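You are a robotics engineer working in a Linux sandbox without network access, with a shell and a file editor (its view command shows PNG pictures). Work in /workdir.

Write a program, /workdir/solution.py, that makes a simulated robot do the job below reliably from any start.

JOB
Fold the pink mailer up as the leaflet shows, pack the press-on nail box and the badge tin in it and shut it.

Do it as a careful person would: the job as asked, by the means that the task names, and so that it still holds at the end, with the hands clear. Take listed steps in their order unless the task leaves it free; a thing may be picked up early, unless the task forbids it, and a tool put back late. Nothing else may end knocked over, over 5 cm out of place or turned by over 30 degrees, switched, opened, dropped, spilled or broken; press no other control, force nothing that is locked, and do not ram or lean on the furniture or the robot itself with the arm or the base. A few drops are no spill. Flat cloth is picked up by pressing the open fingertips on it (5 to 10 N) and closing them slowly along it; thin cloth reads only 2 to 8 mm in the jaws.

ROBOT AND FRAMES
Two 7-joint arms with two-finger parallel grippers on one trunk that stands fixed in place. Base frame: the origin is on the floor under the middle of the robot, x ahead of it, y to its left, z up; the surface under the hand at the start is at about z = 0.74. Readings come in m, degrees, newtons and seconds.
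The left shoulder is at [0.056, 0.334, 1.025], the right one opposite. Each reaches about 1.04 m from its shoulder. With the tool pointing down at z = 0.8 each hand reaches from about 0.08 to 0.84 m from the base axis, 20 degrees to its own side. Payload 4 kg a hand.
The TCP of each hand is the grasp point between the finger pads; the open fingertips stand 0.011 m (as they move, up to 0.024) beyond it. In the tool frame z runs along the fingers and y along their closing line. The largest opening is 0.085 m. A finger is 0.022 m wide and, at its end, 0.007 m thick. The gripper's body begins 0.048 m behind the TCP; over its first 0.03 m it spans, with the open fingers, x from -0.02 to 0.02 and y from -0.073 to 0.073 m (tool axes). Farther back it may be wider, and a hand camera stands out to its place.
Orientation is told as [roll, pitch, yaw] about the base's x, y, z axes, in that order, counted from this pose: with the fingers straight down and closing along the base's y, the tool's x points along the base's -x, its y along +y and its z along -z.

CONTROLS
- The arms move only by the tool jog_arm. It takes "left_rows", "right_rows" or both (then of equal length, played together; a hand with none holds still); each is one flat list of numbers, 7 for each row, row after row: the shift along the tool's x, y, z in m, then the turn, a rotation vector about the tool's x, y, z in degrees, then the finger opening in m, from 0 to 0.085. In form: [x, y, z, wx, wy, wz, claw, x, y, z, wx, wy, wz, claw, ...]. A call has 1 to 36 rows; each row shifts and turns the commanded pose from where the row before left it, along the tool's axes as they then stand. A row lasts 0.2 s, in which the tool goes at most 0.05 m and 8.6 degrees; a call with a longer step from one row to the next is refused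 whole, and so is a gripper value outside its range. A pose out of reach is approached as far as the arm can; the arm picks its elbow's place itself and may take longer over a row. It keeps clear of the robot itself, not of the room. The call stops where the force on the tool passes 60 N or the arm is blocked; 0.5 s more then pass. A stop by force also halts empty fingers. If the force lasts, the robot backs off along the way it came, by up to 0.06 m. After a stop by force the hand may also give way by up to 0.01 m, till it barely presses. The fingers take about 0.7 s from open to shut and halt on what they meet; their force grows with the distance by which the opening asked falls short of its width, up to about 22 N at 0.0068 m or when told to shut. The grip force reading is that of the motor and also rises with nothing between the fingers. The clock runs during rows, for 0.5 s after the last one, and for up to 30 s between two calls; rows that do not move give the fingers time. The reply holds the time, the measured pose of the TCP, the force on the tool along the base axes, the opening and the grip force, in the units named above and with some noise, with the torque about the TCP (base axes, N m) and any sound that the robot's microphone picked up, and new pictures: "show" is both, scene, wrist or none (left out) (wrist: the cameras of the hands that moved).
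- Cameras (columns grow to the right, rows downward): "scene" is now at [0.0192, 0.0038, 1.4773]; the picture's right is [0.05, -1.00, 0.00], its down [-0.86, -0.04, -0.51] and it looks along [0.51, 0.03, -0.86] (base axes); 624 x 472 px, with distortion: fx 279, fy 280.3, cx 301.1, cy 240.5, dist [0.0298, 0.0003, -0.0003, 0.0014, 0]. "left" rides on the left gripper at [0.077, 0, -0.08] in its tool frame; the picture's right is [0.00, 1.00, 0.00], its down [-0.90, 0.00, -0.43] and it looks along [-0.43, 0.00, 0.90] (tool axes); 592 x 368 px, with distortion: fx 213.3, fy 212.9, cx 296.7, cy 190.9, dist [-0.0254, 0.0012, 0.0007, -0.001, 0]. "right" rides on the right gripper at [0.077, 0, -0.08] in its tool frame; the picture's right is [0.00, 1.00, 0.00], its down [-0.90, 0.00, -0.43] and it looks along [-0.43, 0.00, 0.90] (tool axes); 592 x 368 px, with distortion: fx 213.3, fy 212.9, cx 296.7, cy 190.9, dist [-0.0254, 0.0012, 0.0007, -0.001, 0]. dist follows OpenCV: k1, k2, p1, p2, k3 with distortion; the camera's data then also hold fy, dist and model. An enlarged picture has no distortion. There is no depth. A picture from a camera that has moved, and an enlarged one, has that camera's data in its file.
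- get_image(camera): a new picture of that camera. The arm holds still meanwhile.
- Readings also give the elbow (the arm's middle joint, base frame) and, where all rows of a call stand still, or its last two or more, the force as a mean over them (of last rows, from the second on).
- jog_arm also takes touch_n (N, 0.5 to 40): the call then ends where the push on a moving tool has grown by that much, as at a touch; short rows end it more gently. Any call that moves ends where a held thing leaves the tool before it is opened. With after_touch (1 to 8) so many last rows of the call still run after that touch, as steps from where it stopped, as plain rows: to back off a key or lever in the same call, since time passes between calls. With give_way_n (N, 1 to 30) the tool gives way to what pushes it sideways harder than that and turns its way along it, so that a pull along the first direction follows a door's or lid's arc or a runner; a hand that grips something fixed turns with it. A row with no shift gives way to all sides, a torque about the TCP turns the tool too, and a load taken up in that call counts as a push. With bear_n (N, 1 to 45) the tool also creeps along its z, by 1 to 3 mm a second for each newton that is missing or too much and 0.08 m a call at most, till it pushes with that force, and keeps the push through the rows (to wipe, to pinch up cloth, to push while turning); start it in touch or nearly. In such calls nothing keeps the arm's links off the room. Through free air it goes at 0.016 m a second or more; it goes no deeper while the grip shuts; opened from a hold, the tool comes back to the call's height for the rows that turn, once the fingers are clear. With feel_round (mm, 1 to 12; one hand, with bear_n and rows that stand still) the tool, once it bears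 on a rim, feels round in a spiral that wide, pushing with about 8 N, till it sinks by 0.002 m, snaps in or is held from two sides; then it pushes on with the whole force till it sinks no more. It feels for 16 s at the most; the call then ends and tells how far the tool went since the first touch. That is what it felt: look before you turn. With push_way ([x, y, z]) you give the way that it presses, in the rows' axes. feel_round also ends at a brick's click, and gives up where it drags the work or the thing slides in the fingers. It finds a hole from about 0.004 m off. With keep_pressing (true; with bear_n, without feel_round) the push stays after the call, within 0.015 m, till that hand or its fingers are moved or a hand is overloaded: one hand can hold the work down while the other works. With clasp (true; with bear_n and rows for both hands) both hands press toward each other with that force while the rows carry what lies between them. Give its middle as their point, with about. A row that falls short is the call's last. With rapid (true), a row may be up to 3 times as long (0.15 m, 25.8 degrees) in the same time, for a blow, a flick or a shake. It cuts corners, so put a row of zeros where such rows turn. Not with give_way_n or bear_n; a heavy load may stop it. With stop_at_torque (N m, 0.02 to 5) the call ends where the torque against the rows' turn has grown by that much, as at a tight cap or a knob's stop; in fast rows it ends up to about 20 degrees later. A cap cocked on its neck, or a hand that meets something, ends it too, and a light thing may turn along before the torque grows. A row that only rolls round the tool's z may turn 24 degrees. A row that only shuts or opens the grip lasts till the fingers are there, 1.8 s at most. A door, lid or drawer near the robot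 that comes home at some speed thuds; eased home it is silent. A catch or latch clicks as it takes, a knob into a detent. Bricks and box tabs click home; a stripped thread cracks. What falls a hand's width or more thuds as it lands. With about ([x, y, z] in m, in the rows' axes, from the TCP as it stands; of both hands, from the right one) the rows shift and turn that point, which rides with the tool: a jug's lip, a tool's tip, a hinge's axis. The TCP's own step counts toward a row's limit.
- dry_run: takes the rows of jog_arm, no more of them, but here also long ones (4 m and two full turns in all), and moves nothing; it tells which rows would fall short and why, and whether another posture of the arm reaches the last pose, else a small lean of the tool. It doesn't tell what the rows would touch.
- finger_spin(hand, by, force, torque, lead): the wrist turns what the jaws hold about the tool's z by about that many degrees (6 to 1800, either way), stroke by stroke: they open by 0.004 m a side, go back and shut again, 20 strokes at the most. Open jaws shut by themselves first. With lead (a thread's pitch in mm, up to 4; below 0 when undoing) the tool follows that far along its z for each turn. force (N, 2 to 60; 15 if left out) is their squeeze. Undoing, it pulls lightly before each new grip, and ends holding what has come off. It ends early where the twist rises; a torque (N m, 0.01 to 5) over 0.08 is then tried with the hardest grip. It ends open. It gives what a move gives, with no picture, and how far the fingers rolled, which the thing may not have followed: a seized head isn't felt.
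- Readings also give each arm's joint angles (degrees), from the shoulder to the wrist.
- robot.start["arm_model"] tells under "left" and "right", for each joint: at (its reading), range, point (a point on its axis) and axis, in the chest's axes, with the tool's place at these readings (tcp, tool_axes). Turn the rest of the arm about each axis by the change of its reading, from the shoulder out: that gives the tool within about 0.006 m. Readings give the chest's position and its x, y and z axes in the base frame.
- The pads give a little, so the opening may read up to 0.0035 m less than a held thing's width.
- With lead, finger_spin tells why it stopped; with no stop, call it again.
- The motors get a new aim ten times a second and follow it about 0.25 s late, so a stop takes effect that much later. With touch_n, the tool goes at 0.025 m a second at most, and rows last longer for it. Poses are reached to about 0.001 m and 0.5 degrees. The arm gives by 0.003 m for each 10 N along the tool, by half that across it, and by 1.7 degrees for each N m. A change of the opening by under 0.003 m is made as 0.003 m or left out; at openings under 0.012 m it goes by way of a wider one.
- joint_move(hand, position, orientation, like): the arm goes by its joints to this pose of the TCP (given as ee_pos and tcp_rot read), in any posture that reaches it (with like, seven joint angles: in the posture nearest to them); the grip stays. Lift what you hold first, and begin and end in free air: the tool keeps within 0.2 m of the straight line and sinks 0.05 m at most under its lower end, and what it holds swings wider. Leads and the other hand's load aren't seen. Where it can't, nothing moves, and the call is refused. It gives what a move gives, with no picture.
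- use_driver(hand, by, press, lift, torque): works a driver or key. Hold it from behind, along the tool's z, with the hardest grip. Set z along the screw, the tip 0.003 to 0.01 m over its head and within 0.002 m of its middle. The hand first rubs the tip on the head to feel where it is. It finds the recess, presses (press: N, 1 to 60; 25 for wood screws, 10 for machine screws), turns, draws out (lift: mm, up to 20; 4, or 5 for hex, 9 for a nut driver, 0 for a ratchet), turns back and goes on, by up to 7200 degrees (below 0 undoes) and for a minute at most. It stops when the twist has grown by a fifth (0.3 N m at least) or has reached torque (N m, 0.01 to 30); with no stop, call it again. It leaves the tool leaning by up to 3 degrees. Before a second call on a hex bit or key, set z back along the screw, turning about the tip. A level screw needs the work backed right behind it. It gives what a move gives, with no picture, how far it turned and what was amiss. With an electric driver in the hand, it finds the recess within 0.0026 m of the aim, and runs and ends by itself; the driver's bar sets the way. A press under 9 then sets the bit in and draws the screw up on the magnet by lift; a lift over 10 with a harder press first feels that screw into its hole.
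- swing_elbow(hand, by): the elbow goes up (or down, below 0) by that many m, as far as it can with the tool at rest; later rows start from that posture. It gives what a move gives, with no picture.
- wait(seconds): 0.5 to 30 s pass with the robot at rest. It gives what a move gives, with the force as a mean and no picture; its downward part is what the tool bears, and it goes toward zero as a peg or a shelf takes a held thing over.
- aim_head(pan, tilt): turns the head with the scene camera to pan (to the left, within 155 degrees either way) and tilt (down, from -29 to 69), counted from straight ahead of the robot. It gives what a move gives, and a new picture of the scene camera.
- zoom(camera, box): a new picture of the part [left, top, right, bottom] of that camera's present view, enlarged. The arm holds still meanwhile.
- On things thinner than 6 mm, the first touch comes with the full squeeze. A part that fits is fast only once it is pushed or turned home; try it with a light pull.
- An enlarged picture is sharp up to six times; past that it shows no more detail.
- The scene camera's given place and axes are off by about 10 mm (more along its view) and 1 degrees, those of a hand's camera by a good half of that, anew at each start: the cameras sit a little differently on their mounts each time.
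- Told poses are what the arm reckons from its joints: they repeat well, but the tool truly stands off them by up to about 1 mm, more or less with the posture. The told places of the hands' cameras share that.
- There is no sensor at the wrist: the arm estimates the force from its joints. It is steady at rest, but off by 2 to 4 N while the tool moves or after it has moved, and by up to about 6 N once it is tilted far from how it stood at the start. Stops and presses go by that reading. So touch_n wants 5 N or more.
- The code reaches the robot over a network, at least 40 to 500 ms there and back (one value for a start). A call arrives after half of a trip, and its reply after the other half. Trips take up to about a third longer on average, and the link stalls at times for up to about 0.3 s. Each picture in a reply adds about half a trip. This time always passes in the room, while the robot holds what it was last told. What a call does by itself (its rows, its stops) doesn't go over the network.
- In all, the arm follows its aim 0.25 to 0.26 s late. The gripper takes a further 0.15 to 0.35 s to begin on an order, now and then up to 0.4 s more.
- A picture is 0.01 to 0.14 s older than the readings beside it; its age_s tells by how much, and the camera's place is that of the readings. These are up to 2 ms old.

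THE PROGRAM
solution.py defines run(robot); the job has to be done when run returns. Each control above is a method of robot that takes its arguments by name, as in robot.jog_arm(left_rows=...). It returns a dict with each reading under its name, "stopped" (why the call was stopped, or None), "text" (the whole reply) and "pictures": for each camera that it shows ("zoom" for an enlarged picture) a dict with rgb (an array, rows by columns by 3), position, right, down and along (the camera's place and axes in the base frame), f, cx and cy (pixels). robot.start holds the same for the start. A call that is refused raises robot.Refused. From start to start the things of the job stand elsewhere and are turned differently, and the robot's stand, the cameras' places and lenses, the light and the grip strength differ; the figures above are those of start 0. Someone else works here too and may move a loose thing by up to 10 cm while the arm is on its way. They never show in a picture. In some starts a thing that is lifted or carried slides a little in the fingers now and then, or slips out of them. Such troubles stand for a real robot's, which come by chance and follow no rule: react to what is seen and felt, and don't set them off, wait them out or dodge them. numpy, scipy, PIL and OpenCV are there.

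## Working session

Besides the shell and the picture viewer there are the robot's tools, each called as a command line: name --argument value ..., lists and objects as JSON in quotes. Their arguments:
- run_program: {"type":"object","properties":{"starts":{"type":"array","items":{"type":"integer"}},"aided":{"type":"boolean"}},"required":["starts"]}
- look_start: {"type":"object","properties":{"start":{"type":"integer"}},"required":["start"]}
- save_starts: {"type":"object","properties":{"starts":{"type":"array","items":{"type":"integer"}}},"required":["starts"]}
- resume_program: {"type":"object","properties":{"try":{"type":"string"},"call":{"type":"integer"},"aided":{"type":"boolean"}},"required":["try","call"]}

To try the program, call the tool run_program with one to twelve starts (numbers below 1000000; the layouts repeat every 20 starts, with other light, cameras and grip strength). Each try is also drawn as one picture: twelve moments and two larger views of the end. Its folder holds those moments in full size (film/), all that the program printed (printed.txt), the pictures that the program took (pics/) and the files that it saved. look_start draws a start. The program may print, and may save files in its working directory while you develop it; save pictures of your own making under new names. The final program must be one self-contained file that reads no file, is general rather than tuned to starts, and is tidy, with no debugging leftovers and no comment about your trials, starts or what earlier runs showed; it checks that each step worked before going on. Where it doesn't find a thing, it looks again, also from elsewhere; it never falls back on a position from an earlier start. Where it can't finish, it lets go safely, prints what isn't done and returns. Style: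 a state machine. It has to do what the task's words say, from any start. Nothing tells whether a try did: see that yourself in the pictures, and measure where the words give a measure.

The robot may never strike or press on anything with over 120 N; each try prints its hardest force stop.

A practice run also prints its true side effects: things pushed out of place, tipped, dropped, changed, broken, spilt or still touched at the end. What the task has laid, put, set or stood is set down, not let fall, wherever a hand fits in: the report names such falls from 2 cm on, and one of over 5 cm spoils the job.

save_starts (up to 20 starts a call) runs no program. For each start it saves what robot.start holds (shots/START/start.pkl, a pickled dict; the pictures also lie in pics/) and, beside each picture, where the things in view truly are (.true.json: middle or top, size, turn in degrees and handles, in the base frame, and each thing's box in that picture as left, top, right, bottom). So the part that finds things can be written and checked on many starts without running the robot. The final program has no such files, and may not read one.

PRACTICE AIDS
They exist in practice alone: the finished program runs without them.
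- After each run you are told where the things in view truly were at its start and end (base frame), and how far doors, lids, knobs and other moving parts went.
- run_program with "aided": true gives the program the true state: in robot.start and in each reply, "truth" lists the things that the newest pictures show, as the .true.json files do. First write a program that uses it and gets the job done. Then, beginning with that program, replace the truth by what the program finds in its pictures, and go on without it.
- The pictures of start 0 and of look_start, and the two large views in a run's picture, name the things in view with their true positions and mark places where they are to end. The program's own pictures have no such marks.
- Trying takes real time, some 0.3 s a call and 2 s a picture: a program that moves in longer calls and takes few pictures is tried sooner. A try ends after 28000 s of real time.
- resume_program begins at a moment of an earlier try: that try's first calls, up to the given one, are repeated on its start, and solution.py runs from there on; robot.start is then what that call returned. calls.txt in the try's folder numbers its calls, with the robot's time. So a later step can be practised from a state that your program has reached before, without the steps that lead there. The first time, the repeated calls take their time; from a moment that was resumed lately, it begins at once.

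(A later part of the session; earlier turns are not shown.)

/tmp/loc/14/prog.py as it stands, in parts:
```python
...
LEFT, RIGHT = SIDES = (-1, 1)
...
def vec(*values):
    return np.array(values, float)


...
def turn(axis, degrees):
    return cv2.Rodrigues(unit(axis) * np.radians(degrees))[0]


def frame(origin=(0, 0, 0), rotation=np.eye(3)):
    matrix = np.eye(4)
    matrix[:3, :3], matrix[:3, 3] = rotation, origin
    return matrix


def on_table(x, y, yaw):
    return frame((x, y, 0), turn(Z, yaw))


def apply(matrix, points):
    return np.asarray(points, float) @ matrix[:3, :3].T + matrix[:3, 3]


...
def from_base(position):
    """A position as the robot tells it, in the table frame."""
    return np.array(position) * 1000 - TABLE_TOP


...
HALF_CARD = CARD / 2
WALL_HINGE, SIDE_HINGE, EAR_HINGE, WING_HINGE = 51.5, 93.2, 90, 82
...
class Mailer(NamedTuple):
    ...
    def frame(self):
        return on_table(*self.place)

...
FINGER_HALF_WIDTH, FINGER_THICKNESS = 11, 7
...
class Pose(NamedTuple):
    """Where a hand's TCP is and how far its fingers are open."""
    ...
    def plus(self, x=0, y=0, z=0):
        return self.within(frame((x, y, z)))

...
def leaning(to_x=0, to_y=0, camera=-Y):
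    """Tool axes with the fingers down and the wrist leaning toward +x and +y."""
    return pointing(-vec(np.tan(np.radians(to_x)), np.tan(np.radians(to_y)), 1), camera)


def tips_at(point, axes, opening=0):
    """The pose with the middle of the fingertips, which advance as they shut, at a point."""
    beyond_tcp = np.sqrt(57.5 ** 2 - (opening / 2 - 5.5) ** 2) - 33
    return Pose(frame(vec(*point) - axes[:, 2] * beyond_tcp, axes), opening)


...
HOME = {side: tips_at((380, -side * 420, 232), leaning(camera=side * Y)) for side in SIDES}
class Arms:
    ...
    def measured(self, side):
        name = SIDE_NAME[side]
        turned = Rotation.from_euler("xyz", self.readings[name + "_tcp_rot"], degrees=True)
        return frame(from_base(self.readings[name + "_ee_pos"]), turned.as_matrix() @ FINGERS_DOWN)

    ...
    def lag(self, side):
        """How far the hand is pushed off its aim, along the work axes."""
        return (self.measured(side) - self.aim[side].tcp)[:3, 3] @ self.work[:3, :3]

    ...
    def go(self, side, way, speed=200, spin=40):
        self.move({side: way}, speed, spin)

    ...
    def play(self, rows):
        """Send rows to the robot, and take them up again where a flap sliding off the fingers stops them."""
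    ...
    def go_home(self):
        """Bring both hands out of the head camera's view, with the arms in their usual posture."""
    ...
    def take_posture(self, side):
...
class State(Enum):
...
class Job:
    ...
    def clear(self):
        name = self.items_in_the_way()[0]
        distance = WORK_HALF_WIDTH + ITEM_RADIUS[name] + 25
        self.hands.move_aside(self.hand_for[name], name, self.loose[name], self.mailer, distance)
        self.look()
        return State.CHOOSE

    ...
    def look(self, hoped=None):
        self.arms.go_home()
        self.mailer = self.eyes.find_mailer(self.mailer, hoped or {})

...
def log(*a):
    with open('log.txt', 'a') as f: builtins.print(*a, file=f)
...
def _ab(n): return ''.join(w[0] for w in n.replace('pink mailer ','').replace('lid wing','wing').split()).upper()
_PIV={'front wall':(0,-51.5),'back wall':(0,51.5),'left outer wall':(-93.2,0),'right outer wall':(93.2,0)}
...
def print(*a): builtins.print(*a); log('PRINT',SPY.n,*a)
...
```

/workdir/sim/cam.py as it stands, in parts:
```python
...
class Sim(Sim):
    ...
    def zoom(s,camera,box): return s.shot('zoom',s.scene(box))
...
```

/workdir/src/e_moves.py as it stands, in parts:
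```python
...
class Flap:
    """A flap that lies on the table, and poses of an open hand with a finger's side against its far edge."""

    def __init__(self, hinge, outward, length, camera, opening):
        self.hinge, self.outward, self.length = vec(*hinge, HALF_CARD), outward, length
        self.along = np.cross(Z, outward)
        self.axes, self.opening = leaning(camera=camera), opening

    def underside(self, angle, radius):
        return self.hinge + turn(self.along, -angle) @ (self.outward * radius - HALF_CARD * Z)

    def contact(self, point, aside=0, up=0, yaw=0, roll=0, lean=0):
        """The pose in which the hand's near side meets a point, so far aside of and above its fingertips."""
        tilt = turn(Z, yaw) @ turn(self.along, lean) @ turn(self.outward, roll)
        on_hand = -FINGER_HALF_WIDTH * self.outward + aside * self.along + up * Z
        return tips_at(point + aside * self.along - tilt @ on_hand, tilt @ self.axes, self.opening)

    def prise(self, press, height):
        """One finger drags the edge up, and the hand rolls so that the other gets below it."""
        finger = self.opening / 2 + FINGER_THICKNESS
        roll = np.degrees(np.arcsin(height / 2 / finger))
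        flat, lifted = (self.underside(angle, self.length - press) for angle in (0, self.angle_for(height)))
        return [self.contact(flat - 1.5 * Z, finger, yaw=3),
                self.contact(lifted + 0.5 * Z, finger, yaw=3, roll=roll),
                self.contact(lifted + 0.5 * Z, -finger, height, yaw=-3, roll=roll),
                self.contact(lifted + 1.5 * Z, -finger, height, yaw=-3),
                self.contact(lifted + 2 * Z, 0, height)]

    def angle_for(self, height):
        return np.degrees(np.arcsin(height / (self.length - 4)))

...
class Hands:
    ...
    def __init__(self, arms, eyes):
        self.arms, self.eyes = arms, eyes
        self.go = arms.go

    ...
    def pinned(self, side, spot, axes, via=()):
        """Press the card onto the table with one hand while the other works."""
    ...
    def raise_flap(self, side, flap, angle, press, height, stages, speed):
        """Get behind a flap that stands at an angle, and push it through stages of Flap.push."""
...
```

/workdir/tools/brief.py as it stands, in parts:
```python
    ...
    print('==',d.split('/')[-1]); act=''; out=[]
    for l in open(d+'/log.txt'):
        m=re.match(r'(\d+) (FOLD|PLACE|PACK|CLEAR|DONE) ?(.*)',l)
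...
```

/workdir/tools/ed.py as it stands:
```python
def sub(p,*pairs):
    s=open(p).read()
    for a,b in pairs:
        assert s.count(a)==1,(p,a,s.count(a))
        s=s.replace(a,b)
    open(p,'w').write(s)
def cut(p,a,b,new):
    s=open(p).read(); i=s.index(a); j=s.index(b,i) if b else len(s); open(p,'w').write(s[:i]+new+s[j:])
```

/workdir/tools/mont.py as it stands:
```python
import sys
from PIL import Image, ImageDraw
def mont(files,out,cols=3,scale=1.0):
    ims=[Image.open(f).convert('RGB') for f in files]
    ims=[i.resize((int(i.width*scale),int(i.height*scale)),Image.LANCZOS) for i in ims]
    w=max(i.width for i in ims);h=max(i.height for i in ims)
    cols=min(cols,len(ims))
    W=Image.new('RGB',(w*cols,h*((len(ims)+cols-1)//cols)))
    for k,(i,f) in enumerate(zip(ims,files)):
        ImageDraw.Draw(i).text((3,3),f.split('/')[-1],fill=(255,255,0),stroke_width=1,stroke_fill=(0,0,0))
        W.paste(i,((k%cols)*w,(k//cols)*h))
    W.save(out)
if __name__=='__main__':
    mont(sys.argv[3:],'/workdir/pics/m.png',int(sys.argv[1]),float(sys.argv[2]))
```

```bash
cd /workdir; python tools/calls.py 034_start7 74 100 left | cut -c1-230; cat tools/calls.py
```

```text
74 jog_arm 144.2 | [381.2 420.  254.6] F[1.2 0.1 0.2] o0.0 RFE=-13 FW=85 LFE=-13
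75 jog_arm 146.0 | [381.2 420.3 254.5] F[ 1.1  0.5 -1. ] o0.0 RFE=-13 LFE=-13
76 zoom None RFE=-13 LFE=-13
77 zoom None RFE=-13 LFE=-13
78 zoom None RFE=-13 LFE=-13
79 jog_arm 153.7 | [291.4 271.6 220.8] F[ 1.5 -0.5  1.5] o0.0 RFE=-13 FW=85 LFE=-13
80 zoom None RFE=-13 FW=85 LFE=-13
81 jog_arm 155.0 | [291.4 271.7 220.8] F[ 1.5 -0.6  1.5] o0.0 RFE=-13 FW=85 LFE=-13
82 jog_arm 156.1 | [291.  271.7 220.9] F[ 1.5 -0.4  1.5] o0.0 RFE=-13 FW=85 LFE=-13
83 zoom None RFE=-13 FW=85 LFE=-13
84 jog_arm 159.5 | [654.9  69.2  25.3] F[ 2.2 -0.5  1.8] o56.4 RFE=-13 FW=85
85 jog_arm 161.5 | [641.1  66.6  19.7] F[6.6 1.1 1.7] o56.4 RFE=-13 FW=85
86 jog_arm 162.2 | [640.9  66.7  19.7] F[6.5 1.3 1.7] o56.4 RFE=-13 FW=85
87 jog_arm 164.0 | [639.7  61.8  30.5] F[ 2.4  1.3 -0.8] o56.4 RFE=-13 FW=85
88 jog_arm 166.4 | [636.9  64.6  22.7] F[ 2.4 -1.7 -0.5] o56.4 RFE=-13 FW=85
89 get_image None RFE=-13 FW=85
90 jog_arm 169.1 | [639.4  60.9  30.7] F[ 2.1  1.5 -0.5] o56.4 RFE=-13 FW=85
91 jog_arm 171.3 | [638.9  66.3  31.2] F[ 0.7 -2.2 -0.2] o56.4 RFE=-13 FW=85
92 jog_arm 172.3 | [638.3  65.6  31.1] F[ 0.7 -0.8 -0.3] o56.4 RFE=-13 FW=85
93 jog_arm 174.4 | [654.5  69.6  30.9] F[-0.2 -0.7  0.5] o56.4 RFE=-13 FW=85
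94 jog_arm 177.9 | [289.9 272.3 220.2] F[ 2.9 -1.  -0.7] o0.0 RFE=-13 FW=85 LFE=-13
95 jog_arm 179.3 | [291.1 272.5 220.4] F[ 2.2 -0.8  0.1] o0.0 RFE=-13 FW=85 LFE=-13
96 jog_arm 180.5 | [291.1 272.5 220.5] F[ 0.6  0.3 -1. ] o0.0 RFE=-13 FW=85 LFE=-13
97 jog_arm 186.7 | [381.1 420.9 254.5] F[ 0.9  0.3 -0.8] o0.0 RFE=-13 LFE=-13
98 jog_arm 187.5 | [380.9 420.8 254.5] F[ 0.6  0.9 -0.4] o0.0 RFE=-13 LFE=-13
99 zoom None RFE=-13 LFE=-13
100 zoom None RFE=-13 LFE=-13
import sys,json,numpy as np
np.set_printoptions(precision=1,suppress=True,linewidth=200)
run,a,b=sys.argv[1],int(sys.argv[2]),int(sys.argv[3]); hands=sys.argv[4].split(',') if len(sys.argv)>4 else ['left','right']
ab=lambda n:''.join(w[0] for w in n.replace('pink mailer ','').replace('lid wing','wing').split()).upper()
for l in open(f'/workdir/runs/{run}/calls.jsonl'):
    c=json.loads(l)
    if a<=c['n']<=b:
        s=f"{c['n']} {c['call']} {c.get('t')}"
        for h in hands:
            if h+'_ee_pos' in c: s+=f" | {np.array(c[h+'_ee_pos'])*1000-[0,0,740]} F{np.array(c[h+'_contact_force'])} o{c[h+'_opening']*1000:.1f}"
        T=c.get('truth') or []
        s+=' '+' '.join(f"{ab(t['name'])}={t['now']:.0f}" for t in T if 'now' in t and abs(t['now'])>1.5)
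        print(s)
```

```bash
cd /workdir; python tools/mont.py 6 0.45 runs/035_start7/pics/*_zoom.png
```

```text
(no output)
```

View /workdir/pics/m.png

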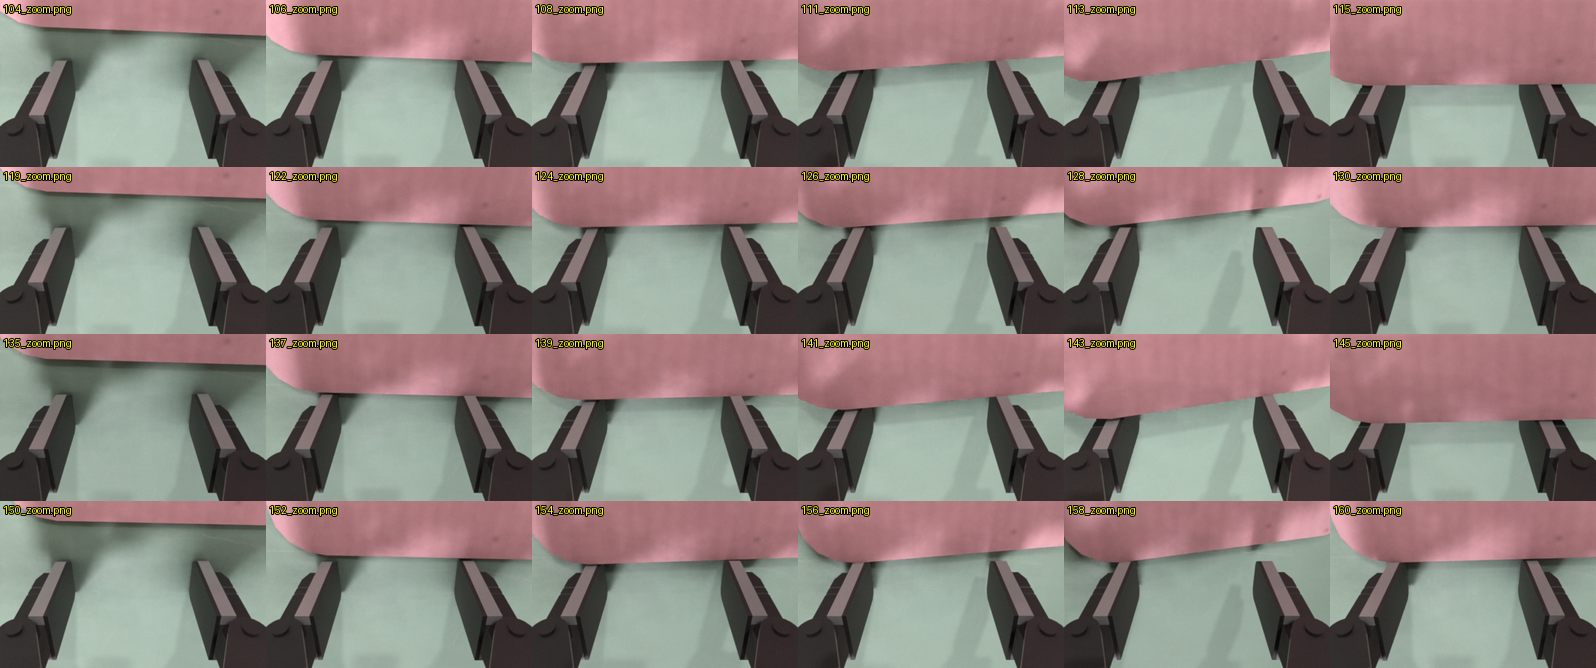

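```bash
cd /workdir; cat dev/spy.py; sed -n 85p runs/034_start7/calls.jsonl | cut -c1-900; head -c 1500 runs/034_start7/calls.txt; grep -c joint_move runs/034_start*/calls.txt; grep -o "lag\[[^]]*\]" runs/034_start*/log.txt runs/033_start*/log.txt | tr '\n' ' ' | sed 's/runs\///g; s/\/log.txt//g' | cut -c1-3500
```

```text
# ---- development only
import builtins, json
np.set_printoptions(precision=1, suppress=True, linewidth=200)
def log(*a):
    with open('log.txt', 'a') as f: builtins.print(*a, file=f)
class Spy:
    def __init__(s, r):
        s.r = r; s.start = r.start; s.Refused = r.Refused; s.T = {}; s.n = 0; s.t = 0; s.keep('start', r.start)
    def keep(s, name, r):
        s.t = r.get('t', s.t); s.fresh = r.get('truth') or getattr(s, 'fresh', [])
        for t in r.get('truth') or []: s.T[t['name'].replace('pink mailer ', '')] = t
        with open('calls.jsonl', 'a') as f:
            builtins.print(json.dumps(dict({k: v for k, v in r.items() if k not in ('pictures', 'text', 'arm_model', 'M')}, call=name, n=s.n), default=lambda o: np.asarray(o).tolist()), file=f)
        extra = [l for l in r.get('text', '').split('\n') if not l.startswith(('t:', 'left_', 'right_', 'chest', 'head', 'stopped', 'stops so', 'left joints', 'right joints'))]
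        if name in ('jog_arm', 'joint_move', 'wait') and (extra or r['stopped']): log('   !!', s.n, s.t, name, r['stopped'], extra)
    def __getattr__(s, name):
        if name == 'fresh': raise AttributeError
        def call(**kw):
            s.n += 1
            try: r = getattr(s.r, name)(**kw)
            except s.Refused as e: log('   REFUSED', name, e); raise
            s.keep(name, r); return r
        return call
{"stopped": null, "t": 159.5, "left_ee_pos": [0.6549, 0.0692, 0.7653], "left_tcp_rot": [-0.2, -0.5, 16.7], "left_contact_force": [2.2, -0.5, 1.8], "left_ft_torque": [0.09, 0.26, 0.01], "left_opening": 0.0564, "left_grasp_force": 0.0, "left_joint angles": [2.8, 77.0, -67.2, 55.1, 66.3, 79.3, 110.2], "left_elbow": [0.4689, 0.3189, 1.1249], "right_ee_pos": [0.3956, -0.1223, 0.7634], "right_tcp_rot": [0.9, 61.3, -75.6], "right_contact_force": [-3.6, -4.1, 34.5], "right_ft_torque": [0.11, 0.03, 0.03], "right_opening": 0.0, "right_grasp_force": 21.6, "right_joint angles": [-50.6, 97.4, -73.0, 110.9, 42.5, 40.8, 76.5], "right_elbow": [0.317, -0.6599, 0.9771], "left joints allow a turn about the tool's z of": [60.0, -330.0], "chest position": [-0.0003, 0.0, 1.0247], "chest axes": [[1.0, -0.0001, 0.0005], [0.0001, 1.0, 0.0], [-0.0005, 0.0, 1.0]], "head pan, tilt": [-0.1, 57.0], "truth": [{"name":
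1 4.2 s jog_arm
2 12.8 s joint_move
3 19.2 s joint_move
4 20.5 s aim_head
5 20.6 s zoom
6 23.4 s zoom
7 26.6 s jog_arm
8 27.6 s wait
9 27.7 s get_image
10 30.9 s jog_arm
11 32.0 s wait
12 32.1 s get_image
13 34.5 s jog_arm
14 35.6 s wait
15 35.7 s get_image
16 38.1 s jog_arm
17 41.7 s jog_arm
18 42.8 s wait
19 42.8 s get_image
20 45.4 s jog_arm
21 46.5 s wait
22 46.5 s get_image
23 49.0 s jog_arm
24 50.0 s wait
25 50.1 s get_image
26 53.3 s jog_arm
27 58.9 s zoom
28 59.0 s zoom
29 62.7 s jog_arm
30 63.7 s wait
31 63.8 s get_image
32 64.7 s jog_arm
33 66.8 s jog_arm
34 68.6 s jog_arm
35 71.2 s jog_arm
36 73.3 s jog_arm
37 75.3 s jog_arm
38 75.4 s zoom
39 75.7 s zoom
40 76.0 s zoom
41 80.2 s jog_arm
42 80.3 s zoom
43 81.3 s jog_arm
44 82.3 s jog_arm
45 85.4 s jog_arm
46 87.1 s jog_arm
47 90.2 s jog_arm
48 90.3 s zoom
49 91.3 s zoom
50 91.7 s zoom
51 97.7 s jog_arm
52 97.8 s zoom
53 98.8 s jog_arm
54 100.0 s jog_arm
55 100.1 s zoom
56 103.5 s jog_arm
57 105.5 s jog_arm
58 106.2 s jog_arm
59 107.3 s jog_arm
60 108.9 s jog_arm
61 111.3 s jog_arm
62 114.9 s jog_arm
63 120.5 s wait
64 124.2 s jog_arm
65 128.2 s jog_arm
66 131.2 s jog_arm
67 131.2 s zoom
68 131.6 s zoom
69 131.9 s zoom
70 135.5 s jog_arm
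71 135.6 s zoom
72 139.2 s jog_arm
73 141.1 s jog_arm
74 144.2 s jog_arm
75 146.0 s jog_arm
76 146.1 s zoom
77 147.4 s zoom
78 147.7 s zoom
79 153.7 s jog_arm
80 153.8 s zoom
81 155.0 s jog_arm
82 156.1 s jog_arm
83 156.2 s zoom
84 159.5 s jog_arm
85 161.5 s jog_arm
86 162.2 s jog_arruns/034_start1/calls.txt:11
runs/034_start16/calls.txt:11
runs/034_start2/calls.txt:9
runs/034_start34/calls.txt:2
runs/034_start5/calls.txt:12
runs/034_start7/calls.txt:2
034_start1:lag[ 1.6 -5.4  1.4] 034_start1:lag[-1.6  6.   1.6] 034_start1:lag[-6.5  0.7  1.4] 034_start1:lag[6.  0.8 1.2] 034_start1:lag[0.4 0.6 0.2] 034_start1:lag[ 1.5 -0.6 -1.8] 034_start16:lag[-0.  -5.1  0.6] 034_start16:lag[-0.6  4.1  1. ] 034_start16:lag[-5.6  2.2  0.9] 034_start16:lag[6.9 1.7 1.3] 034_start16:lag[0.2 1.  0.4] 034_start16:lag[ 1.7 -1.2  0.2] 034_start2:lag[ 1.3  0.7 -0.1] 034_start2:lag[ 1.6 -4.8  1.9] 034_start2:lag[-1.5  4.6  2.7] 034_start2:lag[-6.1  1.8  2.1] 034_start2:lag[5.  1.5 1.3] 034_start2:lag[ 1.   0.1 -1.9] 034_start2:lag[-0.6  1.2 -0.8] 034_start2:lag[-0.6 -0.5 -0. ] 034_start34:lag[ 5.1 -2.1  9.3] 034_start34:lag[ 0.7  3.5 10. ] 034_start34:lag[-0.3  3.   9.9] 034_start34:lag[ 0.1  2.3 10.2] 034_start5:lag[ 0.1 -0.2 -0.1] 034_start5:lag[ 1.4 -5.4  0.3] 034_start5:lag[-0.7  3.2  2.5] 034_start5:lag[-6.8  1.1  1.2] 034_start5:lag[6.4 1.7 1.3] 034_start5:lag[ 0.4 -0.7  0.2] 034_start5:lag[ 0.7  0.1 -0.9] 034_start7:lag[ 1.7 -0.2  1.1] 034_start7:lag[ 1.  -3.4  1.1] 034_start7:lag[-0.2  5.1  1.3] 034_start7:lag[-0.   4.8  2. ] 034_start7:lag[-0.9  4.4  1.7] 034_start7:lag[-0.6  4.8  2.4] 033_start1:lag[ 1.6 -5.4  1.5] 033_start1:lag[-2.   5.9  1.9] 033_start1:lag[-2.9  5.1  1.8] 033_start1:lag[-6.4 -0.   1.4] 033_start1:lag[6.4 1.7 1.6] 033_start16:lag[ 0.9 -3.3  0.9] 033_start16:lag[-0.6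  3.6  3.1] 033_start16:lag[-1.8  2.8  2.5] 033_start16:lag[-5.4  1.4  0.8] 033_start16:lag[6.3 1.7 1.6] 033_start16:lag[2.  2.  0.4] 033_start16:lag[3.1 0.7 0.2] 033_start16:lag[2.9 0.6 0.5] 033_start8:lag[ 1.5 -1.6  0.7] 033_start8:lag[ 0.  -6.4  1.2] 033_start8:lag[-1.1  3.6  1.5] 033_start8:lag[-6.3  1.3  1.3] 033_start8:lag[7.2 1.9 1.1] 033_start8:lag[2.  1.4 0.4] 033_start8:lag[ 2.6 -0.5 -1.6] 033_start9:lag[-0.8 -0.5  0.7] 033_start9:lag[ 1.  -5.2  1.4] 033_start9:lag[-1.3  4.   0.8] 033_start9:lag[-6.1 -1.3  1.4] 033_start9:lag[6.5 1.4 1.3] 033_start9:lag[-0.1  1.   0.1] 033_start9:lag[ 0.3  0.  -0.4] 033_start9:lag[-0.7  0.5  0.4] 
```

```bash
cd /workdir; python - <<'E'
exec(open('tools/ed.py').read())
sub('src/e_moves.py',
('''    def __init__(self, hinge, outward, length, camera, opening):
        self.hinge, self.outward, self.length = vec(*hinge, HALF_CARD), outward, length
        self.along = np.cross(Z, outward)
        self.axes, self.opening = leaning(camera=camera), opening
''','''    def __init__(self, hinge, outward, length, camera, opening, lifter=1):
        self.hinge, self.outward, self.length = vec(*hinge, HALF_CARD), outward, length
        self.along = np.cross(Z, outward)
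        self.axes, self.opening, self.lifter = leaning(camera=camera), opening, lifter
'''),
('''        finger = self.opening / 2 + FINGER_THICKNESS
        roll = np.degrees(np.arcsin(height / 2 / finger))
        flat, lifted = (self.underside(angle, self.length - press) for angle in (0, self.angle_for(height)))
        return [self.contact(flat - 1.5 * Z, finger, yaw=3),
                self.contact(lifted + 0.5 * Z, finger, yaw=3, roll=roll),
                self.contact(lifted + 0.5 * Z, -finger, height, yaw=-3, roll=roll),
                self.contact(lifted + 1.5 * Z, -finger, height, yaw=-3),
''','''        finger, yaw = self.lifter * vec(self.opening / 2 + FINGER_THICKNESS, YAW)
        roll = np.degrees(np.arcsin(height / 2 / finger))
        flat = self.underside(0, self.length - press)
        lifted = self.underside(self.angle_for(height), self.length - press - MORE)
        return [self.contact(flat - 1.5 * Z, finger, yaw=yaw),
                self.contact(lifted + 0.5 * Z, finger, yaw=yaw, roll=roll),
                self.contact(lifted + 0.5 * Z, -finger, height, yaw=-yaw, roll=roll),
                self.contact(lifted + 1.5 * Z, -finger, height, yaw=-yaw),
'''))
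E
cat > /tmp/x1.py <<'E'
def true_place(job):
    T=SPY.zoom(camera='scene',box=[150,120,450,400])['truth']; m=job.mailer
    P=[(_PIV[t['name'][12:]],t['pivot']) for t in T if t['name'][12:] in _PIV]+[((0,0),t['centre']) for t in T if t['name']=='pink mailer']
    return least_squares(lambda p:np.r_[np.ravel([(apply(on_table(*p),(*a,0))-from_base(b))[:2] for a,b in P]),1e-3*(p-m.place)],m.place).x
def extra(job):
    global YAW,MORE
    H=job.hands; A=job.arms; job.eyes.watched=None
    for lifter,YAW,MORE,u in((-1,5,2,10),(1,7,3,15),(-1,7,4,10)):
        job.look(); A.work=job.mailer.frame
        with H.pinned(RIGHT, (118, -12), leaning(60, 0, -X)):
            for dyaw,dv,dz in((0,0,0),(1.5,2,-1.5),(-1.5,2,1),(1.5,-2,1),(-1.5,-2,-1.5)):
                p=true_place(job); A.work=on_table(*p)@frame((0,260+dv,dz),turn(Z,dyaw))@frame((0,-260,0))
                flap = Flap((u, WALL_HINGE), Y, 209.8, -Y, 56, lifter)
                try: H.raise_flap(LEFT,flap,0,4.6,20,[(10,19.6,0,2.7),(15,18.7,0,1.8),(36,16,0,1)][:2]*1+[],80) 
                except StepFailed as e: res=str(e)
                except ValueError as e: res='ok'
                SPY.zoom(camera='left',box=[190,170,410,300])
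                log((lifter,YAW,MORE),(dyaw,dv,dz),p,res,_N,A.readings['left_contact_force'],{_ab(t['name']):t['now'] for t in SPY.fresh if 'now' in t and _ab(t['name']) in('BW','L','TF')}); _N.clear()
                H.go(LEFT,[flap.contact(vec(u,285,25)),flap.contact(vec(u,285,70))])
            A.work=job.mailer.frame
    A.go_home(); return State.DONE
E
grep -n "look" runs/034_start7/log.txt | head -5; cat tools/res.py | head -30
```

```text
3:  look 38 75.3 [473.2 159.4 -94.2] err [-0.1 -0.6  0.1]  ag 0.96 0.96 o85.2 o85.2 lag[ 1.7 -0.2  1.1] o53.2
5:  look 48 90.2 [469.9   1.8 -89.4] err [-0.1  0.2  0. ]  ag 0.96 0.96
7:  look 67 131.2 [471.5   2.  -89.5] err [0.8 0.3 0.2] FW=85 LFE=-14/-13 RFE=-14/-13 ag 0.95 0.93 lag[ 1.  -3.4  1.1]
9:  look 76 146.0 [372.9  15.7 -76.3] err [0.9 0.  0.1] FW=85 ag 0.96 0.96
12:  look 99 187.5 [372.7  16.3 -76. ] err [1.  0.3 0.1] FW=84 BW=-1 L=1 ag 0.96 0.67 lag[-0.2  5.1  1.3] upFalse
# res.py RUN LOOKCALL NSTEPS_LEFT|- [extra.py ...] -> solution.py that goes on from that look; prints the call to resume from
import sys,pickle,glob,json,numpy as np
run,n=sys.argv[1],int(sys.argv[2]); f=open(f'/workdir/runs/{run}/looks.pkl','rb')
while True:
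    L=pickle.load(f)
    if L[0]>=n: break
n,(place,folds),errors,span,left,loose,hand_for,sees=L
if sys.argv[3]!='-': left=int(sys.argv[3])
J=lambda o:repr(json.loads(json.dumps(o,default=lambda a:np.asarray(a).tolist())))
s=''.join(open(a).read() for a in sorted(glob.glob('/workdir/src/*.py'))+['/workdir/dev/spy.py','/workdir/dev/trace.py'])+f'''
LOOSE={list(loose)}; UNTIL=0
def extra(job): pass
def setup(job):
    def survey():
        job.eyes.aim_head(); job.eyes.errors={{k:np.array(v) for k,v in {J(errors)}.items()}}; job.eyes.head_sees={sees}
        job.mailer=Mailer(np.array({J(place)}),{J(folds)}); job.span={J(span)}; job.hand_for={J(hand_for)}
        for st in job.steps[:len(job.steps)-{left}]: job.mailer=job.mailer.folded(st.locks)
        job.steps=job.steps[len(job.steps)-{left}:]; job.loose=dict.fromkeys(LOOSE); job.arms.aim=dict(HOME)
        return extra(job) or State.CHOOSE
    job.survey=survey; ch=job.choose
    job.choose=lambda:State.DONE if len(job.steps)<=UNTIL else ch()
'''+''.join(open(a).read() for a in sys.argv[4:])
open('/workdir/solution.py','w').write(s)
C=[l.split() for l in open(f'/workdir/runs/{run}/calls.txt')]
print('look',n,'left',left,'resume from',max(int(c[0]) for c in C if c[0].isdigit() and int(c[0])<=n and c[3] in('jog_arm','joint_move')))
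```

```bash
cd /workdir; sed -i "s/                try: H.raise_flap/                res='ok'\n                try: H.raise_flap/" /tmp/x1.py; python tools/res.py 034_start7 76 - /tmp/x1.py; python - <<'E'
import json,numpy as np
for run in('034_start7','034_start5'):
  for h,y in(('left',.42),('right',-.42)):
    out=[]
    for l in open(f'runs/{run}/calls.jsonl'):
        c=json.loads(l)
        if h+'_ee_pos' in c and np.allclose(c[h+'_ee_pos'],[.38,y,.9962],atol=.005):
            s=(c['n'],c['call'][:3],(np.round((np.array(c[h+'_ee_pos'])-[.38,y,.9962])*1000,1)).tolist(),c[h+'_tcp_rot'])
            if not out or c['call']=='joint_move' or c['n']-out[-1][0]>14: out.append(s)
    print(run,h); [print('  ',*o) for o in out[:11]]
E
```

```text
look 76 left 15 resume from 75
034_start7 left
   1 jog [-0.1, 0.3, -0.1] [-0.1, 0.0, 0.0]
   2 joi [-0.1, 0.0, 0.0] [0.3, -0.1, 89.9]
   3 joi [-0.1, 0.0, 0.0] [0.3, -0.1, 89.9]
   18 wai [0.0, -0.5, -0.2] [-0.2, 0.2, 90.2]
   33 jog [0.0, -0.4, -0.2] [-0.2, 0.2, 90.2]
   66 jog [1.0, 0.3, -1.5] [-0.5, 0.1, 90.1]
   97 jog [1.1, 0.9, -1.7] [-0.2, 0.4, 90.3]
   120 jog [0.9, 0.8, -1.6] [-0.4, 0.0, 90.3]
   143 jog [1.0, 1.5, -1.5] [-0.3, 0.1, 90.3]
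   166 jog [0.0, 1.0, -0.7] [-0.5, 0.3, 89.9]
   189 jog [1.4, 2.0, -0.4] [-0.3, -0.1, 90.0]
034_start7 right
   1 jog [-0.1, -1.0, -0.5] [0.5, -0.1, 0.1]
   2 joi [-0.1, -0.6, -0.4] [0.2, -0.1, 0.0]
   3 joi [-0.6, 0.2, -0.2] [-0.2, 0.1, -89.9]
   26 jog [-0.9, 0.1, 0.5] [0.2, -0.2, -90.3]
   47 jog [0.3, 0.6, 1.5] [0.1, 0.2, -90.3]
   66 jog [0.5, 0.1, 1.3] [0.1, -0.1, -90.4]
   97 jog [0.1, 0.8, 1.1] [0.2, 0.0, -90.1]
   120 jog [-0.2, 0.7, 1.8] [0.3, 0.2, -90.4]
   143 jog [-0.3, 0.5, 1.4] [0.3, 0.0, -90.1]
   166 jog [-0.6, 0.9, 1.1] [0.3, -0.1, -90.1]
   189 jog [0.1, 0.3, 1.5] [0.3, 0.0, -90.2]
034_start5 left
   1 jog [-0.2, -0.4, 0.0] [0.1, 0.0, 0.1]
   2 joi [0.2, 0.3, 0.1] [0.1, 0.1, 89.8]
   3 joi [0.3, 0.2, 0.2] [0.1, 0.1, 89.7]
   18 wai [-0.4, -0.2, 0.3] [-0.3, -0.1, 90.3]
   33 jog [-0.3, -0.5, 0.3] [-0.3, -0.1, 90.3]
   57 jog [-0.9, -1.0, 1.3] [-0.1, -0.2, 90.3]
   58 joi [-0.9, -1.0, 0.0] [-0.1, -0.2, 90.3]
   87 jog [-0.5, -1.2, 0.2] [-0.1, 0.0, 90.4]
   88 joi [0.6, 0.2, -0.1] [0.2, 0.0, 89.9]
   118 jog [-0.8, 0.4, 1.3] [-0.2, 0.0, 89.9]
   136 jog [-0.2, -0.1, 1.2] [-0.3, 0.0, 90.1]
034_start5 right
   1 jog [-0.1, -0.6, -0.4] [0.0, -0.3, -0.2]
   2 joi [0.1, -0.4, -0.3] [-0.1, -0.2, -0.2]
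   3 joi [-0.1, -0.1, 0.0] [0.0, 0.1, -90.0]
   26 jog [-0.7, -0.2, 0.2] [0.0, 0.1, -90.0]
   47 jog [-0.2, -0.4, 0.2] [-0.1, 0.1, -90.3]
   58 joi [0.5, -0.4, 0.6] [0.0, 0.2, -90.0]
   87 jog [0.2, -0.5, -0.3] [0.0, -0.1, -90.3]
   88 joi [0.2, -0.1, -0.1] [0.0, -0.2, -90.1]
   118 jog [0.2, 0.3, 0.5] [0.2, -0.1, -90.3]
   141 jog [-1.4, 0.1, 0.8] [0.0, 0.3, -90.2]
   169 jog [-0.2, 0.7, 0.5] [-0.1, -0.2, -90.0]
```

resume_program --try "034_start7" --call 75 --aided true

```text
start 7: the program ran to its end; ended at 369 s after 159 calls; force stops 0; side effects: none; picture: runs/036_start7/film.png
truly, at the start (base frame, m): pink mailer middle [0.473, 0.16, 0.741], turned -94.0 degrees; press-on nail box middle [0.531, 0.457, 0.749], turned -81.0 degrees; pink mailer inside top [0.477, 0.159, 0.743], turned -94.0 degrees; badge tin middle [0.572, -0.171, 0.749], turned -69.0 degrees; pink mailer right inner wall middle [0.46, -0.026, 0.741], turned to -0.0 degrees (shut 90.0, open 0.0); pink mailer right front ear middle [0.386, 0.054, 0.741], turned to -0.0 degrees (shut 90.0, open 0.0); pink mailer left inner wall middle [0.487, 0.346, 0.741], turned to -0.0 degrees (shut 90.0, open 0.0); pink mailer right wall top middle [0.462, 0.005, 0.741], turned to -0.0 degrees (shut 90.0, open 0.0); pink mailer left front ear middle [0.403, 0.278, 0.741], turned to -0.0 degrees (shut 90.0, open 0.0); pink mailer left wall top middle [0.485, 0.314, 0.741], turned to -0.0 degrees (shut 90.0, open 0.0); pink mailer left outer wall middle [0.483, 0.282, 0.741], turned to -0.0 degrees (shut 90.0, open 0.0); pink mailer right outer wall middle [0.464, 0.038, 0.741], turned to -0.0 degrees (shut 90.0, open 0.0); pink mailer left back ear middle [0.561, 0.266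, 0.741], turned to 0.0 degrees (shut 90.0, open 0.0); pink mailer right back ear middle [0.544, 0.042, 0.741], turned to 0.0 degrees (shut 90.0, open 0.0); pink mailer front wall middle [0.393, 0.166, 0.741], turned to 0.0 degrees (shut 90.0, open 0.0); pink mailer back wall middle [0.554, 0.154, 0.741], turned to -0.0 degrees (shut 90.0, open 0.0)
truly, at the end (base frame, m): pink mailer middle [0.362, 0.014, 0.742], turned -73.0 degrees; press-on nail box middle [0.531, 0.457, 0.749], turned -81.0 degrees; pink mailer inside top [0.366, 0.015, 0.743], turned -73.0 degrees; badge tin middle [0.572, -0.317, 0.749], turned -73.0 degrees; pink mailer left inner wall middle [0.306, 0.192, 0.742], turned to 0.0 degrees (shut 90.0, open 0.0); pink mailer right inner wall middle [0.417, -0.164, 0.742], turned to 0.0 degrees (shut 90.0, open 0.0); pink mailer left wall top middle [0.316, 0.162, 0.741], turned to 0.0 degrees (shut 90.0, open 0.0); pink mailer left back ear middle [0.404, 0.145, 0.742], turned to 0.0 degrees (shut 90.0, open 0.0); pink mailer left lid wing middle [0.484, 0.16, 0.742], turned to 0.2 degrees (shut 90.0, open 0.0); pink mailer right wall top middle [0.408, -0.134, 0.742], turned to 0.4 degrees (shut 90.0, open 0.0); pink mailer right front ear middle [0.339, -0.11, 0.768], turned to -13.3 degrees (shut 90.0, open 0.0); pink mailer left outer wall middle [0.325, 0.131, 0.741], turned to -0.0 degrees (shut 90.0, open 0.0); pink mailer left front ear middle [0.272, 0.103, 0.768], turned to -13.3 degrees (shut 90.0, open 0.0); pink mailer right outer wall middle [0.398, -0.103, 0.742], turned to -0.0 degrees (shut 90.0, open 0.0); pink mailer right back ear middle [0.471, -0.07, 0.742], turned to 1.3 degrees (shut 90.0, open 0.0)
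truly, parts that move: pink mailer right inner wall turns from 90 (shut) to 0 (open) degrees: -0 at the start, -0 to -0 on the way, 0 at the end; pink mailer right front ear turns from 90 (shut) to 0 (open) degrees: -0 at the start, -13.4 to -0 on the way, -13.3 at the end; pink mailer left inner wall turns from 90 (shut) to 0 (open) degrees: -0 at the start, -0 to -0 on the way, 0 at the end; pink mailer right wall top turns from 90 (shut) to 0 (open) degrees: -0 at the start, -0 to 0.4 on the way, 0.4 at the end; pink mailer left front ear turns from 90 (shut) to 0 (open) degrees: -0 at the start, -13.4 to -0 on the way, -13.3 at the end; pink mailer left wall top turns from 90 (shut) to 0 (open) degrees: -0 at the start, -0 to -0 on the way, 0 at the end; pink mailer left outer wall turns from 90 (shut) to 0 (open) degrees: -0 at the start, -0 to -0 on the way, -0 at the end; pink mailer right outer wall turns from 90 (shut) to 0 (open) degrees: -0 at the start, -0 to 2.3 on the way, -0 at the end
The mailer is folded, packed and shut.
```

```bash
cd /workdir; cat runs/036_start7/log.txt | cut -c1-220
```

```text
  look 2 147.1 [373.3  16.  -76.3] err [1.3 0.3 0. ] FW=85 ag 0.97 0.97 o0.0 o0.0
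(-1, 5, 2) (0, 0, 0) [372.   15.9 -76.5] the flap's edge did not come up ['lag[-0.8  5.8  1.1]', 'upFalse'] [6.3, 2.2, -1.0] {'TF': 0.3, 'L': 1.3, 'BW': 1.1}
(-1, 5, 2) (1.5, 2, -1.5) [369.6  16.  -75.4] ok ['lag[-0.1  3.4  2.7]', 'upTrue'] [3.1, 0.7, -2.1] {'TF': 1.9, 'L': 7.4, 'BW': 8.4}
(-1, 5, 2) (-1.5, 2, 1) [368.7  16.  -75.1] the flap's edge did not come up ['lag[-0.3  4.7  1.2]', 'upFalse'] [2.1, 0.8, 0.2] {'TF': 0.4, 'L': -0.0, 'BW': -0.0}
(-1, 5, 2) (1.5, -2, 1) [368.   15.9 -74.4] ok ['lag[-1.1  6.1  1.9]', 'upTrue'] [4.4, 2.1, -1.4] {'TF': 2.0, 'L': 7.6, 'BW': 8.3}
(-1, 5, 2) (-1.5, -2, -1.5) [366.7  15.9 -74.2] ok ['lag[-2.5  7.7  2.7]', 'upTrue'] [4.1, 1.6, -2.1] {'TF': 2.0, 'L': 7.7, 'BW': 8.9}
  look 56 221.1 [366.   15.1 -73.6] err [1.  0.5 0.2] FW=85 ag 0.96 0.96
(1, 7, 3) (0, 0, 0) [365.4  14.9 -74.1] ok ['lag[-1.1  4.9  3.7]', 'upTrue'] [1.7, 1.2, -1.9] {'TF': 1.9, 'L': 7.1, 'BW': 8.4}
(1, 7, 3) (1.5, 2, -1.5) [363.1  15.  -72.7] the flap's edge did not come up ['lag[-0.5  4.2  3.7]', 'upFalse'] [2.6, -0.7, 0.3] {'TF': -0.0, 'L': 0.0, 'BW': -0.0}
(1, 7, 3) (-1.5, 2, 1) [362.   15.2 -72.5] the flap's edge did not come up ['lag[-0.7  2.   3.5]', 'upFalse'] [1.8, 0.0, 0.7] {'TF': -0.0, 'L': 0.0, 'BW': -0.0}
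(1, 7, 3) (1.5, -2, 1) [362.   15.2 -72.5] the flap's edge did not come up ['lag[-0.5  3.2  4.1]', 'upFalse'] [1.8, 1.8, -0.5] {'TF': -0.0, 'L': 0.0, 'BW': -0.0}
(1, 7, 3) (-1.5, -2, -1.5) [362.3  15.2 -72.7] the flap's edge did not come up ['lag[-1.   4.7  5.7]', 'upFalse'] [2.3, -0.2, -0.5] {'TF': -0.0, 'L': 0.0, 'BW': -0.0}
  look 108 294.8 [363.1  14.6 -72.4] err [1.1 0.6 0.1] FW=85 ag 0.96 0.96
(-1, 7, 4) (0, 0, 0) [362.   14.7 -72.5] the flap's edge did not come up ['lag[-0.7  4.6  4.3]', 'upFalse'] [2.3, 2.0, 1.3] {'TF': -0.0, 'L': 0.0, 'BW': -0.0}
(-1, 7, 4) (1.5, 2, -1.5) [362.   14.7 -72.5] the flap's edge did not come up ['lag[-0.5  4.4  4.7]', 'upFalse'] [2.5, 0.1, 1.3] {'TF': -0.0, 'L': 0.0, 'BW': -0.0}
(-1, 7, 4) (-1.5, 2, 1) [362.   14.7 -72.5] the flap's edge did not come up ['lag[-0.4  5.4  5.6]', 'upFalse'] [2.3, 0.6, 1.2] {'TF': -0.0, 'L': 0.0, 'BW': -0.0}
(-1, 7, 4) (1.5, -2, 1) [362.   14.7 -72.5] the flap's edge did not come up ['lag[0.2 5.4 5.3]', 'upFalse'] [1.0, 1.8, 0.6] {'TF': -0.0, 'L': 0.0, 'BW': -0.0}
(-1, 7, 4) (-1.5, -2, -1.5) [362.   14.7 -72.5] the flap's edge did not come up ['lag[0.  6.  5.4]', 'upFalse'] [1.9, 1.0, 1.1] {'TF': -0.0, 'L': 0.0, 'BW': -0.0}
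PRINT 159 The mailer is folded, packed and shut.
```

```bash
cd /workdir; python - <<'E'
import json,numpy as np
np.set_printoptions(precision=1,suppress=True,linewidth=200)
for l in open('runs/036_start7/calls.jsonl'):
    c=json.loads(l); h='left'
    if h+'_ee_pos' in c and (c['n']<12 or 44<c['n']<66 or 103<c['n']<118): print(c['n'],c['call'][:5],np.array(c[h+'_ee_pos'])*1000-[0,0,740],c[h+'_tcp_rot'],c[h+'_contact_force'],np.round(c[h+'_joint angles']).astype(int))
E
```

```text
0 start [380.8 420.4 254.4] [-0.5, 0.1, 89.9] [1.1, 0.5, -1.0] [-76  36 -93 108  37  77  62]
1 aim_h [380.8 420.4 254.4] [-0.5, 0.1, 89.9] [1.2, 0.6, -1.0] [-76  36 -93 108  37  77  62]
3 jog_a [291.7 272.  221.1] [-20.3, -0.3, 13.5] [0.8, 0.6, 0.6] [ -71   58 -122  132   44   69   98]
4 jog_a [291.7 272.  221.1] [-20.3, -0.3, 13.5] [0.9, 0.9, 0.8] [ -72   58 -122  132   44   69   98]
5 jog_a [291.3 272.  221.2] [-20.3, -0.3, 13.5] [0.9, 1.0, 0.7] [ -72   58 -122  132   44   69   98]
7 jog_a [653.9  72.5  24.9] [0.1, -0.3, 8.5] [3.1, -0.7, -0.4] [  2  78 -69  55  68  80 118]
8 jog_a [641.3  70.2  19.5] [0.0, -0.6, 9.0] [7.4, -0.1, 1.0] [  2  77 -68  60  68  78 115]
9 jog_a [641.2  70.3  19.5] [0.0, -0.6, 9.0] [6.5, 0.7, 1.1] [  2  77 -68  59  68  78 115]
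10 jog_a [638.7  74.6  30.7] [-16.5, -0.5, 9.4] [7.6, 0.4, -1.1] [-12  78 -76  73  68  65 115]
11 jog_a [636.5  71.1  23.1] [0.1, -0.6, 13.9] [6.3, 2.2, -1.0] [  1  76 -68  61  67  78 109]
45 jog_a [643.6  82.3  25.4] [0.0, -0.3, 9.2] [0.4, 1.1, 0.5] [  0  76 -68  60  67  79 116]
46 jog_a [633.   81.7  19.6] [0.0, -0.8, 10.0] [9.5, 1.1, 0.7] [  0  76 -67  64  67  77 112]
47 jog_a [633.2  81.7  19.5] [0.0, -0.6, 9.8] [5.7, 2.3, 1.6] [  0  76 -67  63  67  77 113]
48 jog_a [631.1  85.   29.7] [-16.6, -0.7, 9.9] [9.2, 0.3, -0.8] [-14  77 -74  76  67  62 113]
49 jog_a [628.8  81.7  22.4] [0.0, -0.3, 14.8] [6.7, 3.9, 0.4] [  0  75 -67  64  66  77 108]
51 jog_a [624.4  78.5  55.4] [0.0, -0.1, 14.3] [4.1, 1.6, -2.1] [  0  72 -68  64  64  79 108]
53 jog_a [654.   85.9  91. ] [-0.2, -0.2, 14.3] [2.8, 0.3, -0.9] [  1  72 -69  54  63  85 115]
54 jog_a [291.5 272.4 222.5] [-20.1, -0.3, 13.9] [1.1, 0.1, 1.6] [ -73   56 -121  132   42   67  100]
55 jog_a [380.5 420.8 256.9] [-0.1, 0.1, 89.8] [2.1, 0.1, 0.1] [-76  34 -92 107  35  76  65]
57 jog_a [271.9 267.3 222.7] [-20.1, -0.5, 16.7] [1.4, 0.5, 0.3] [ -76   54 -125  135   41   65   96]
58 jog_a [271.9 267.3 222.6] [-20.1, -0.5, 16.7] [1.5, 0.7, 0.3] [ -76   54 -125  135   41   65   96]
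59 jog_a [271.1 267.1 222.8] [-20.2, -0.5, 16.7] [2.1, 0.0, 0.8] [ -76   54 -125  135   40   65   96]
61 jog_a [646.5  80.8  27. ] [-0.3, -0.3, 22.8] [1.5, 1.4, 1.2] [  2  74 -62  59  61  76 104]
62 jog_a [633.1  78.2  22.1] [-0.5, -0.7, 22.8] [6.8, 2.1, 0.0] [  1  74 -63  63  63  74 101]
63 jog_a [633.   78.3  22.1] [-0.5, -0.7, 22.7] [6.5, 2.2, -0.1] [  1  74 -63  63  63  74 101]
64 jog_a [632.3  75.   32.9] [16.4, -0.5, 23.0] [4.3, 4.5, -0.6] [ 16  78 -56  38  61  96 110]
65 jog_a [627.5  75.2  26. ] [-0.2, -0.4, 16.7] [8.2, 1.7, 1.0] [  1  73 -62  64  62  74 107]
105 jog_a [651.   88.9  93.2] [-0.2, -0.4, 16.0] [3.1, -0.9, -0.4] [  1  69 -64  56  58  82 114]
106 jog_a [273.6 267.7 224.9] [-20.2, -0.3, 16.8] [0.0, 0.5, 1.6] [ -80   50 -122  134   37   62  102]
107 jog_a [381.9 421.5 258.5] [-0.4, 0.0, 90.1] [1.3, 0.2, -0.6] [-76  30 -87 107  31  73  70]
109 jog_a [265.4 265.5 225.1] [-20.0, -0.2, 17.8] [0.2, 1.7, -0.9] [ -81   49 -124  135   36   61  101]
110 jog_a [265.5 265.6 225.1] [-20.0, -0.2, 17.8] [1.1, 0.4, -1.3] [ -81   49 -124  135   36   61  101]
111 jog_a [265.  265.6 225.3] [-20.0, -0.2, 17.8] [1.0, 0.5, -1.3] [ -81   49 -124  135   36   61  101]
113 jog_a [642.5  91.8  29.4] [-0.1, -0.2, 10.7] [1.3, -1.5, -0.9] [  0  72 -61  61  60  74 117]
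114 jog_a [627.   87.   22.7] [-0.1, -0.2, 10.6] [2.6, 1.9, -0.8] [  0  72 -60  65  60  72 114]
115 jog_a [626.9  86.9  22.4] [-0.1, -0.2, 10.6] [2.5, 2.0, -0.7] [  0  72 -60  65  60  72 114]
116 jog_a [620.6  89.1  32.8] [-16.8, -0.4, 10.7] [0.3, 0.6, 0.4] [-14  72 -66  79  60  56 115]
117 jog_a [617.4  85.3  26.2] [-0.2, -0.3, 17.6] [2.3, 2.0, 1.3] [  0  70 -58  68  58  71 106]
```

```bash
cd /workdir; cat > /tmp/x2.py <<'E'
def extra(job):
    H=job.hands; A=job.arms; job.eyes.watched=None; A.work=frame()
    def say(tag):
        r=Rotation.from_matrix(A.measured(LEFT)[:3,:3]@A.aim[LEFT].tcp[:3,:3].T).as_rotvec(degrees=True)
        log(tag,SPY.n,'lag',A.lag(LEFT),'rot',np.round(r,2).tolist(),'F',A.readings['left_contact_force'])
    P=tips_at((560,300,60),leaning(camera=-X),56)
    def ref(tag):
        H.go(LEFT,[P.plus(z=30),P]); say(tag)
    ref('ref'); ref('ref')
    for k in range(3): A.play({LEFT:[A.aim[LEFT].plus(z=0.04*(i+1)) for i in range(36)]}); say('tiny')
    ref('after tiny')
    for k in range(4): H.go(LEFT,[P.plus(-30,10,-40)]); H.go(LEFT,[P.plus(-10,10,-45)],speed=20); H.go(LEFT,[P.plus(-10,10,-45.2)])
    ref('after free moves')
    for k in range(4):
        H.go(LEFT,[tips_at((560,300,60),turn(Z,7)@leaning(0,17,camera=-X),56)],speed=20,spin=15); H.go(LEFT,[tips_at((560,300,50),turn(Z,-7)@leaning(0,17,camera=-X),56),P],speed=20,spin=15)
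    ref('after free rolls')
    for d in (1.5,1.5,3,3,6):
        H.go(LEFT,[P.plus(z=-54)]); H.go(LEFT,[P.plus(z=-60-d)],speed=20); say(' touch %s'%d); H.go(LEFT,[P.plus(x=-10,z=-60-d)],speed=20); say(' slid'); H.go(LEFT,[P.plus(x=-10.2,z=-60-d)]); say(' still')
        ref('after touch')
    A.go_home(); say('home')
    for k in range(2):
        H.go(LEFT,[Pose(HOME[LEFT].tcp@frame((5,5,5),turn(Z,20*k)),0)]); A.take_posture(LEFT); A.aim[LEFT]=HOME[LEFT]; say('joint'); ref('aim=goal'); A.go_home(); say('home')
    return State.DONE
E
python tools/res.py 034_start7 76 - /tmp/x2.py
```

```text
look 76 left 15 resume from 75
```

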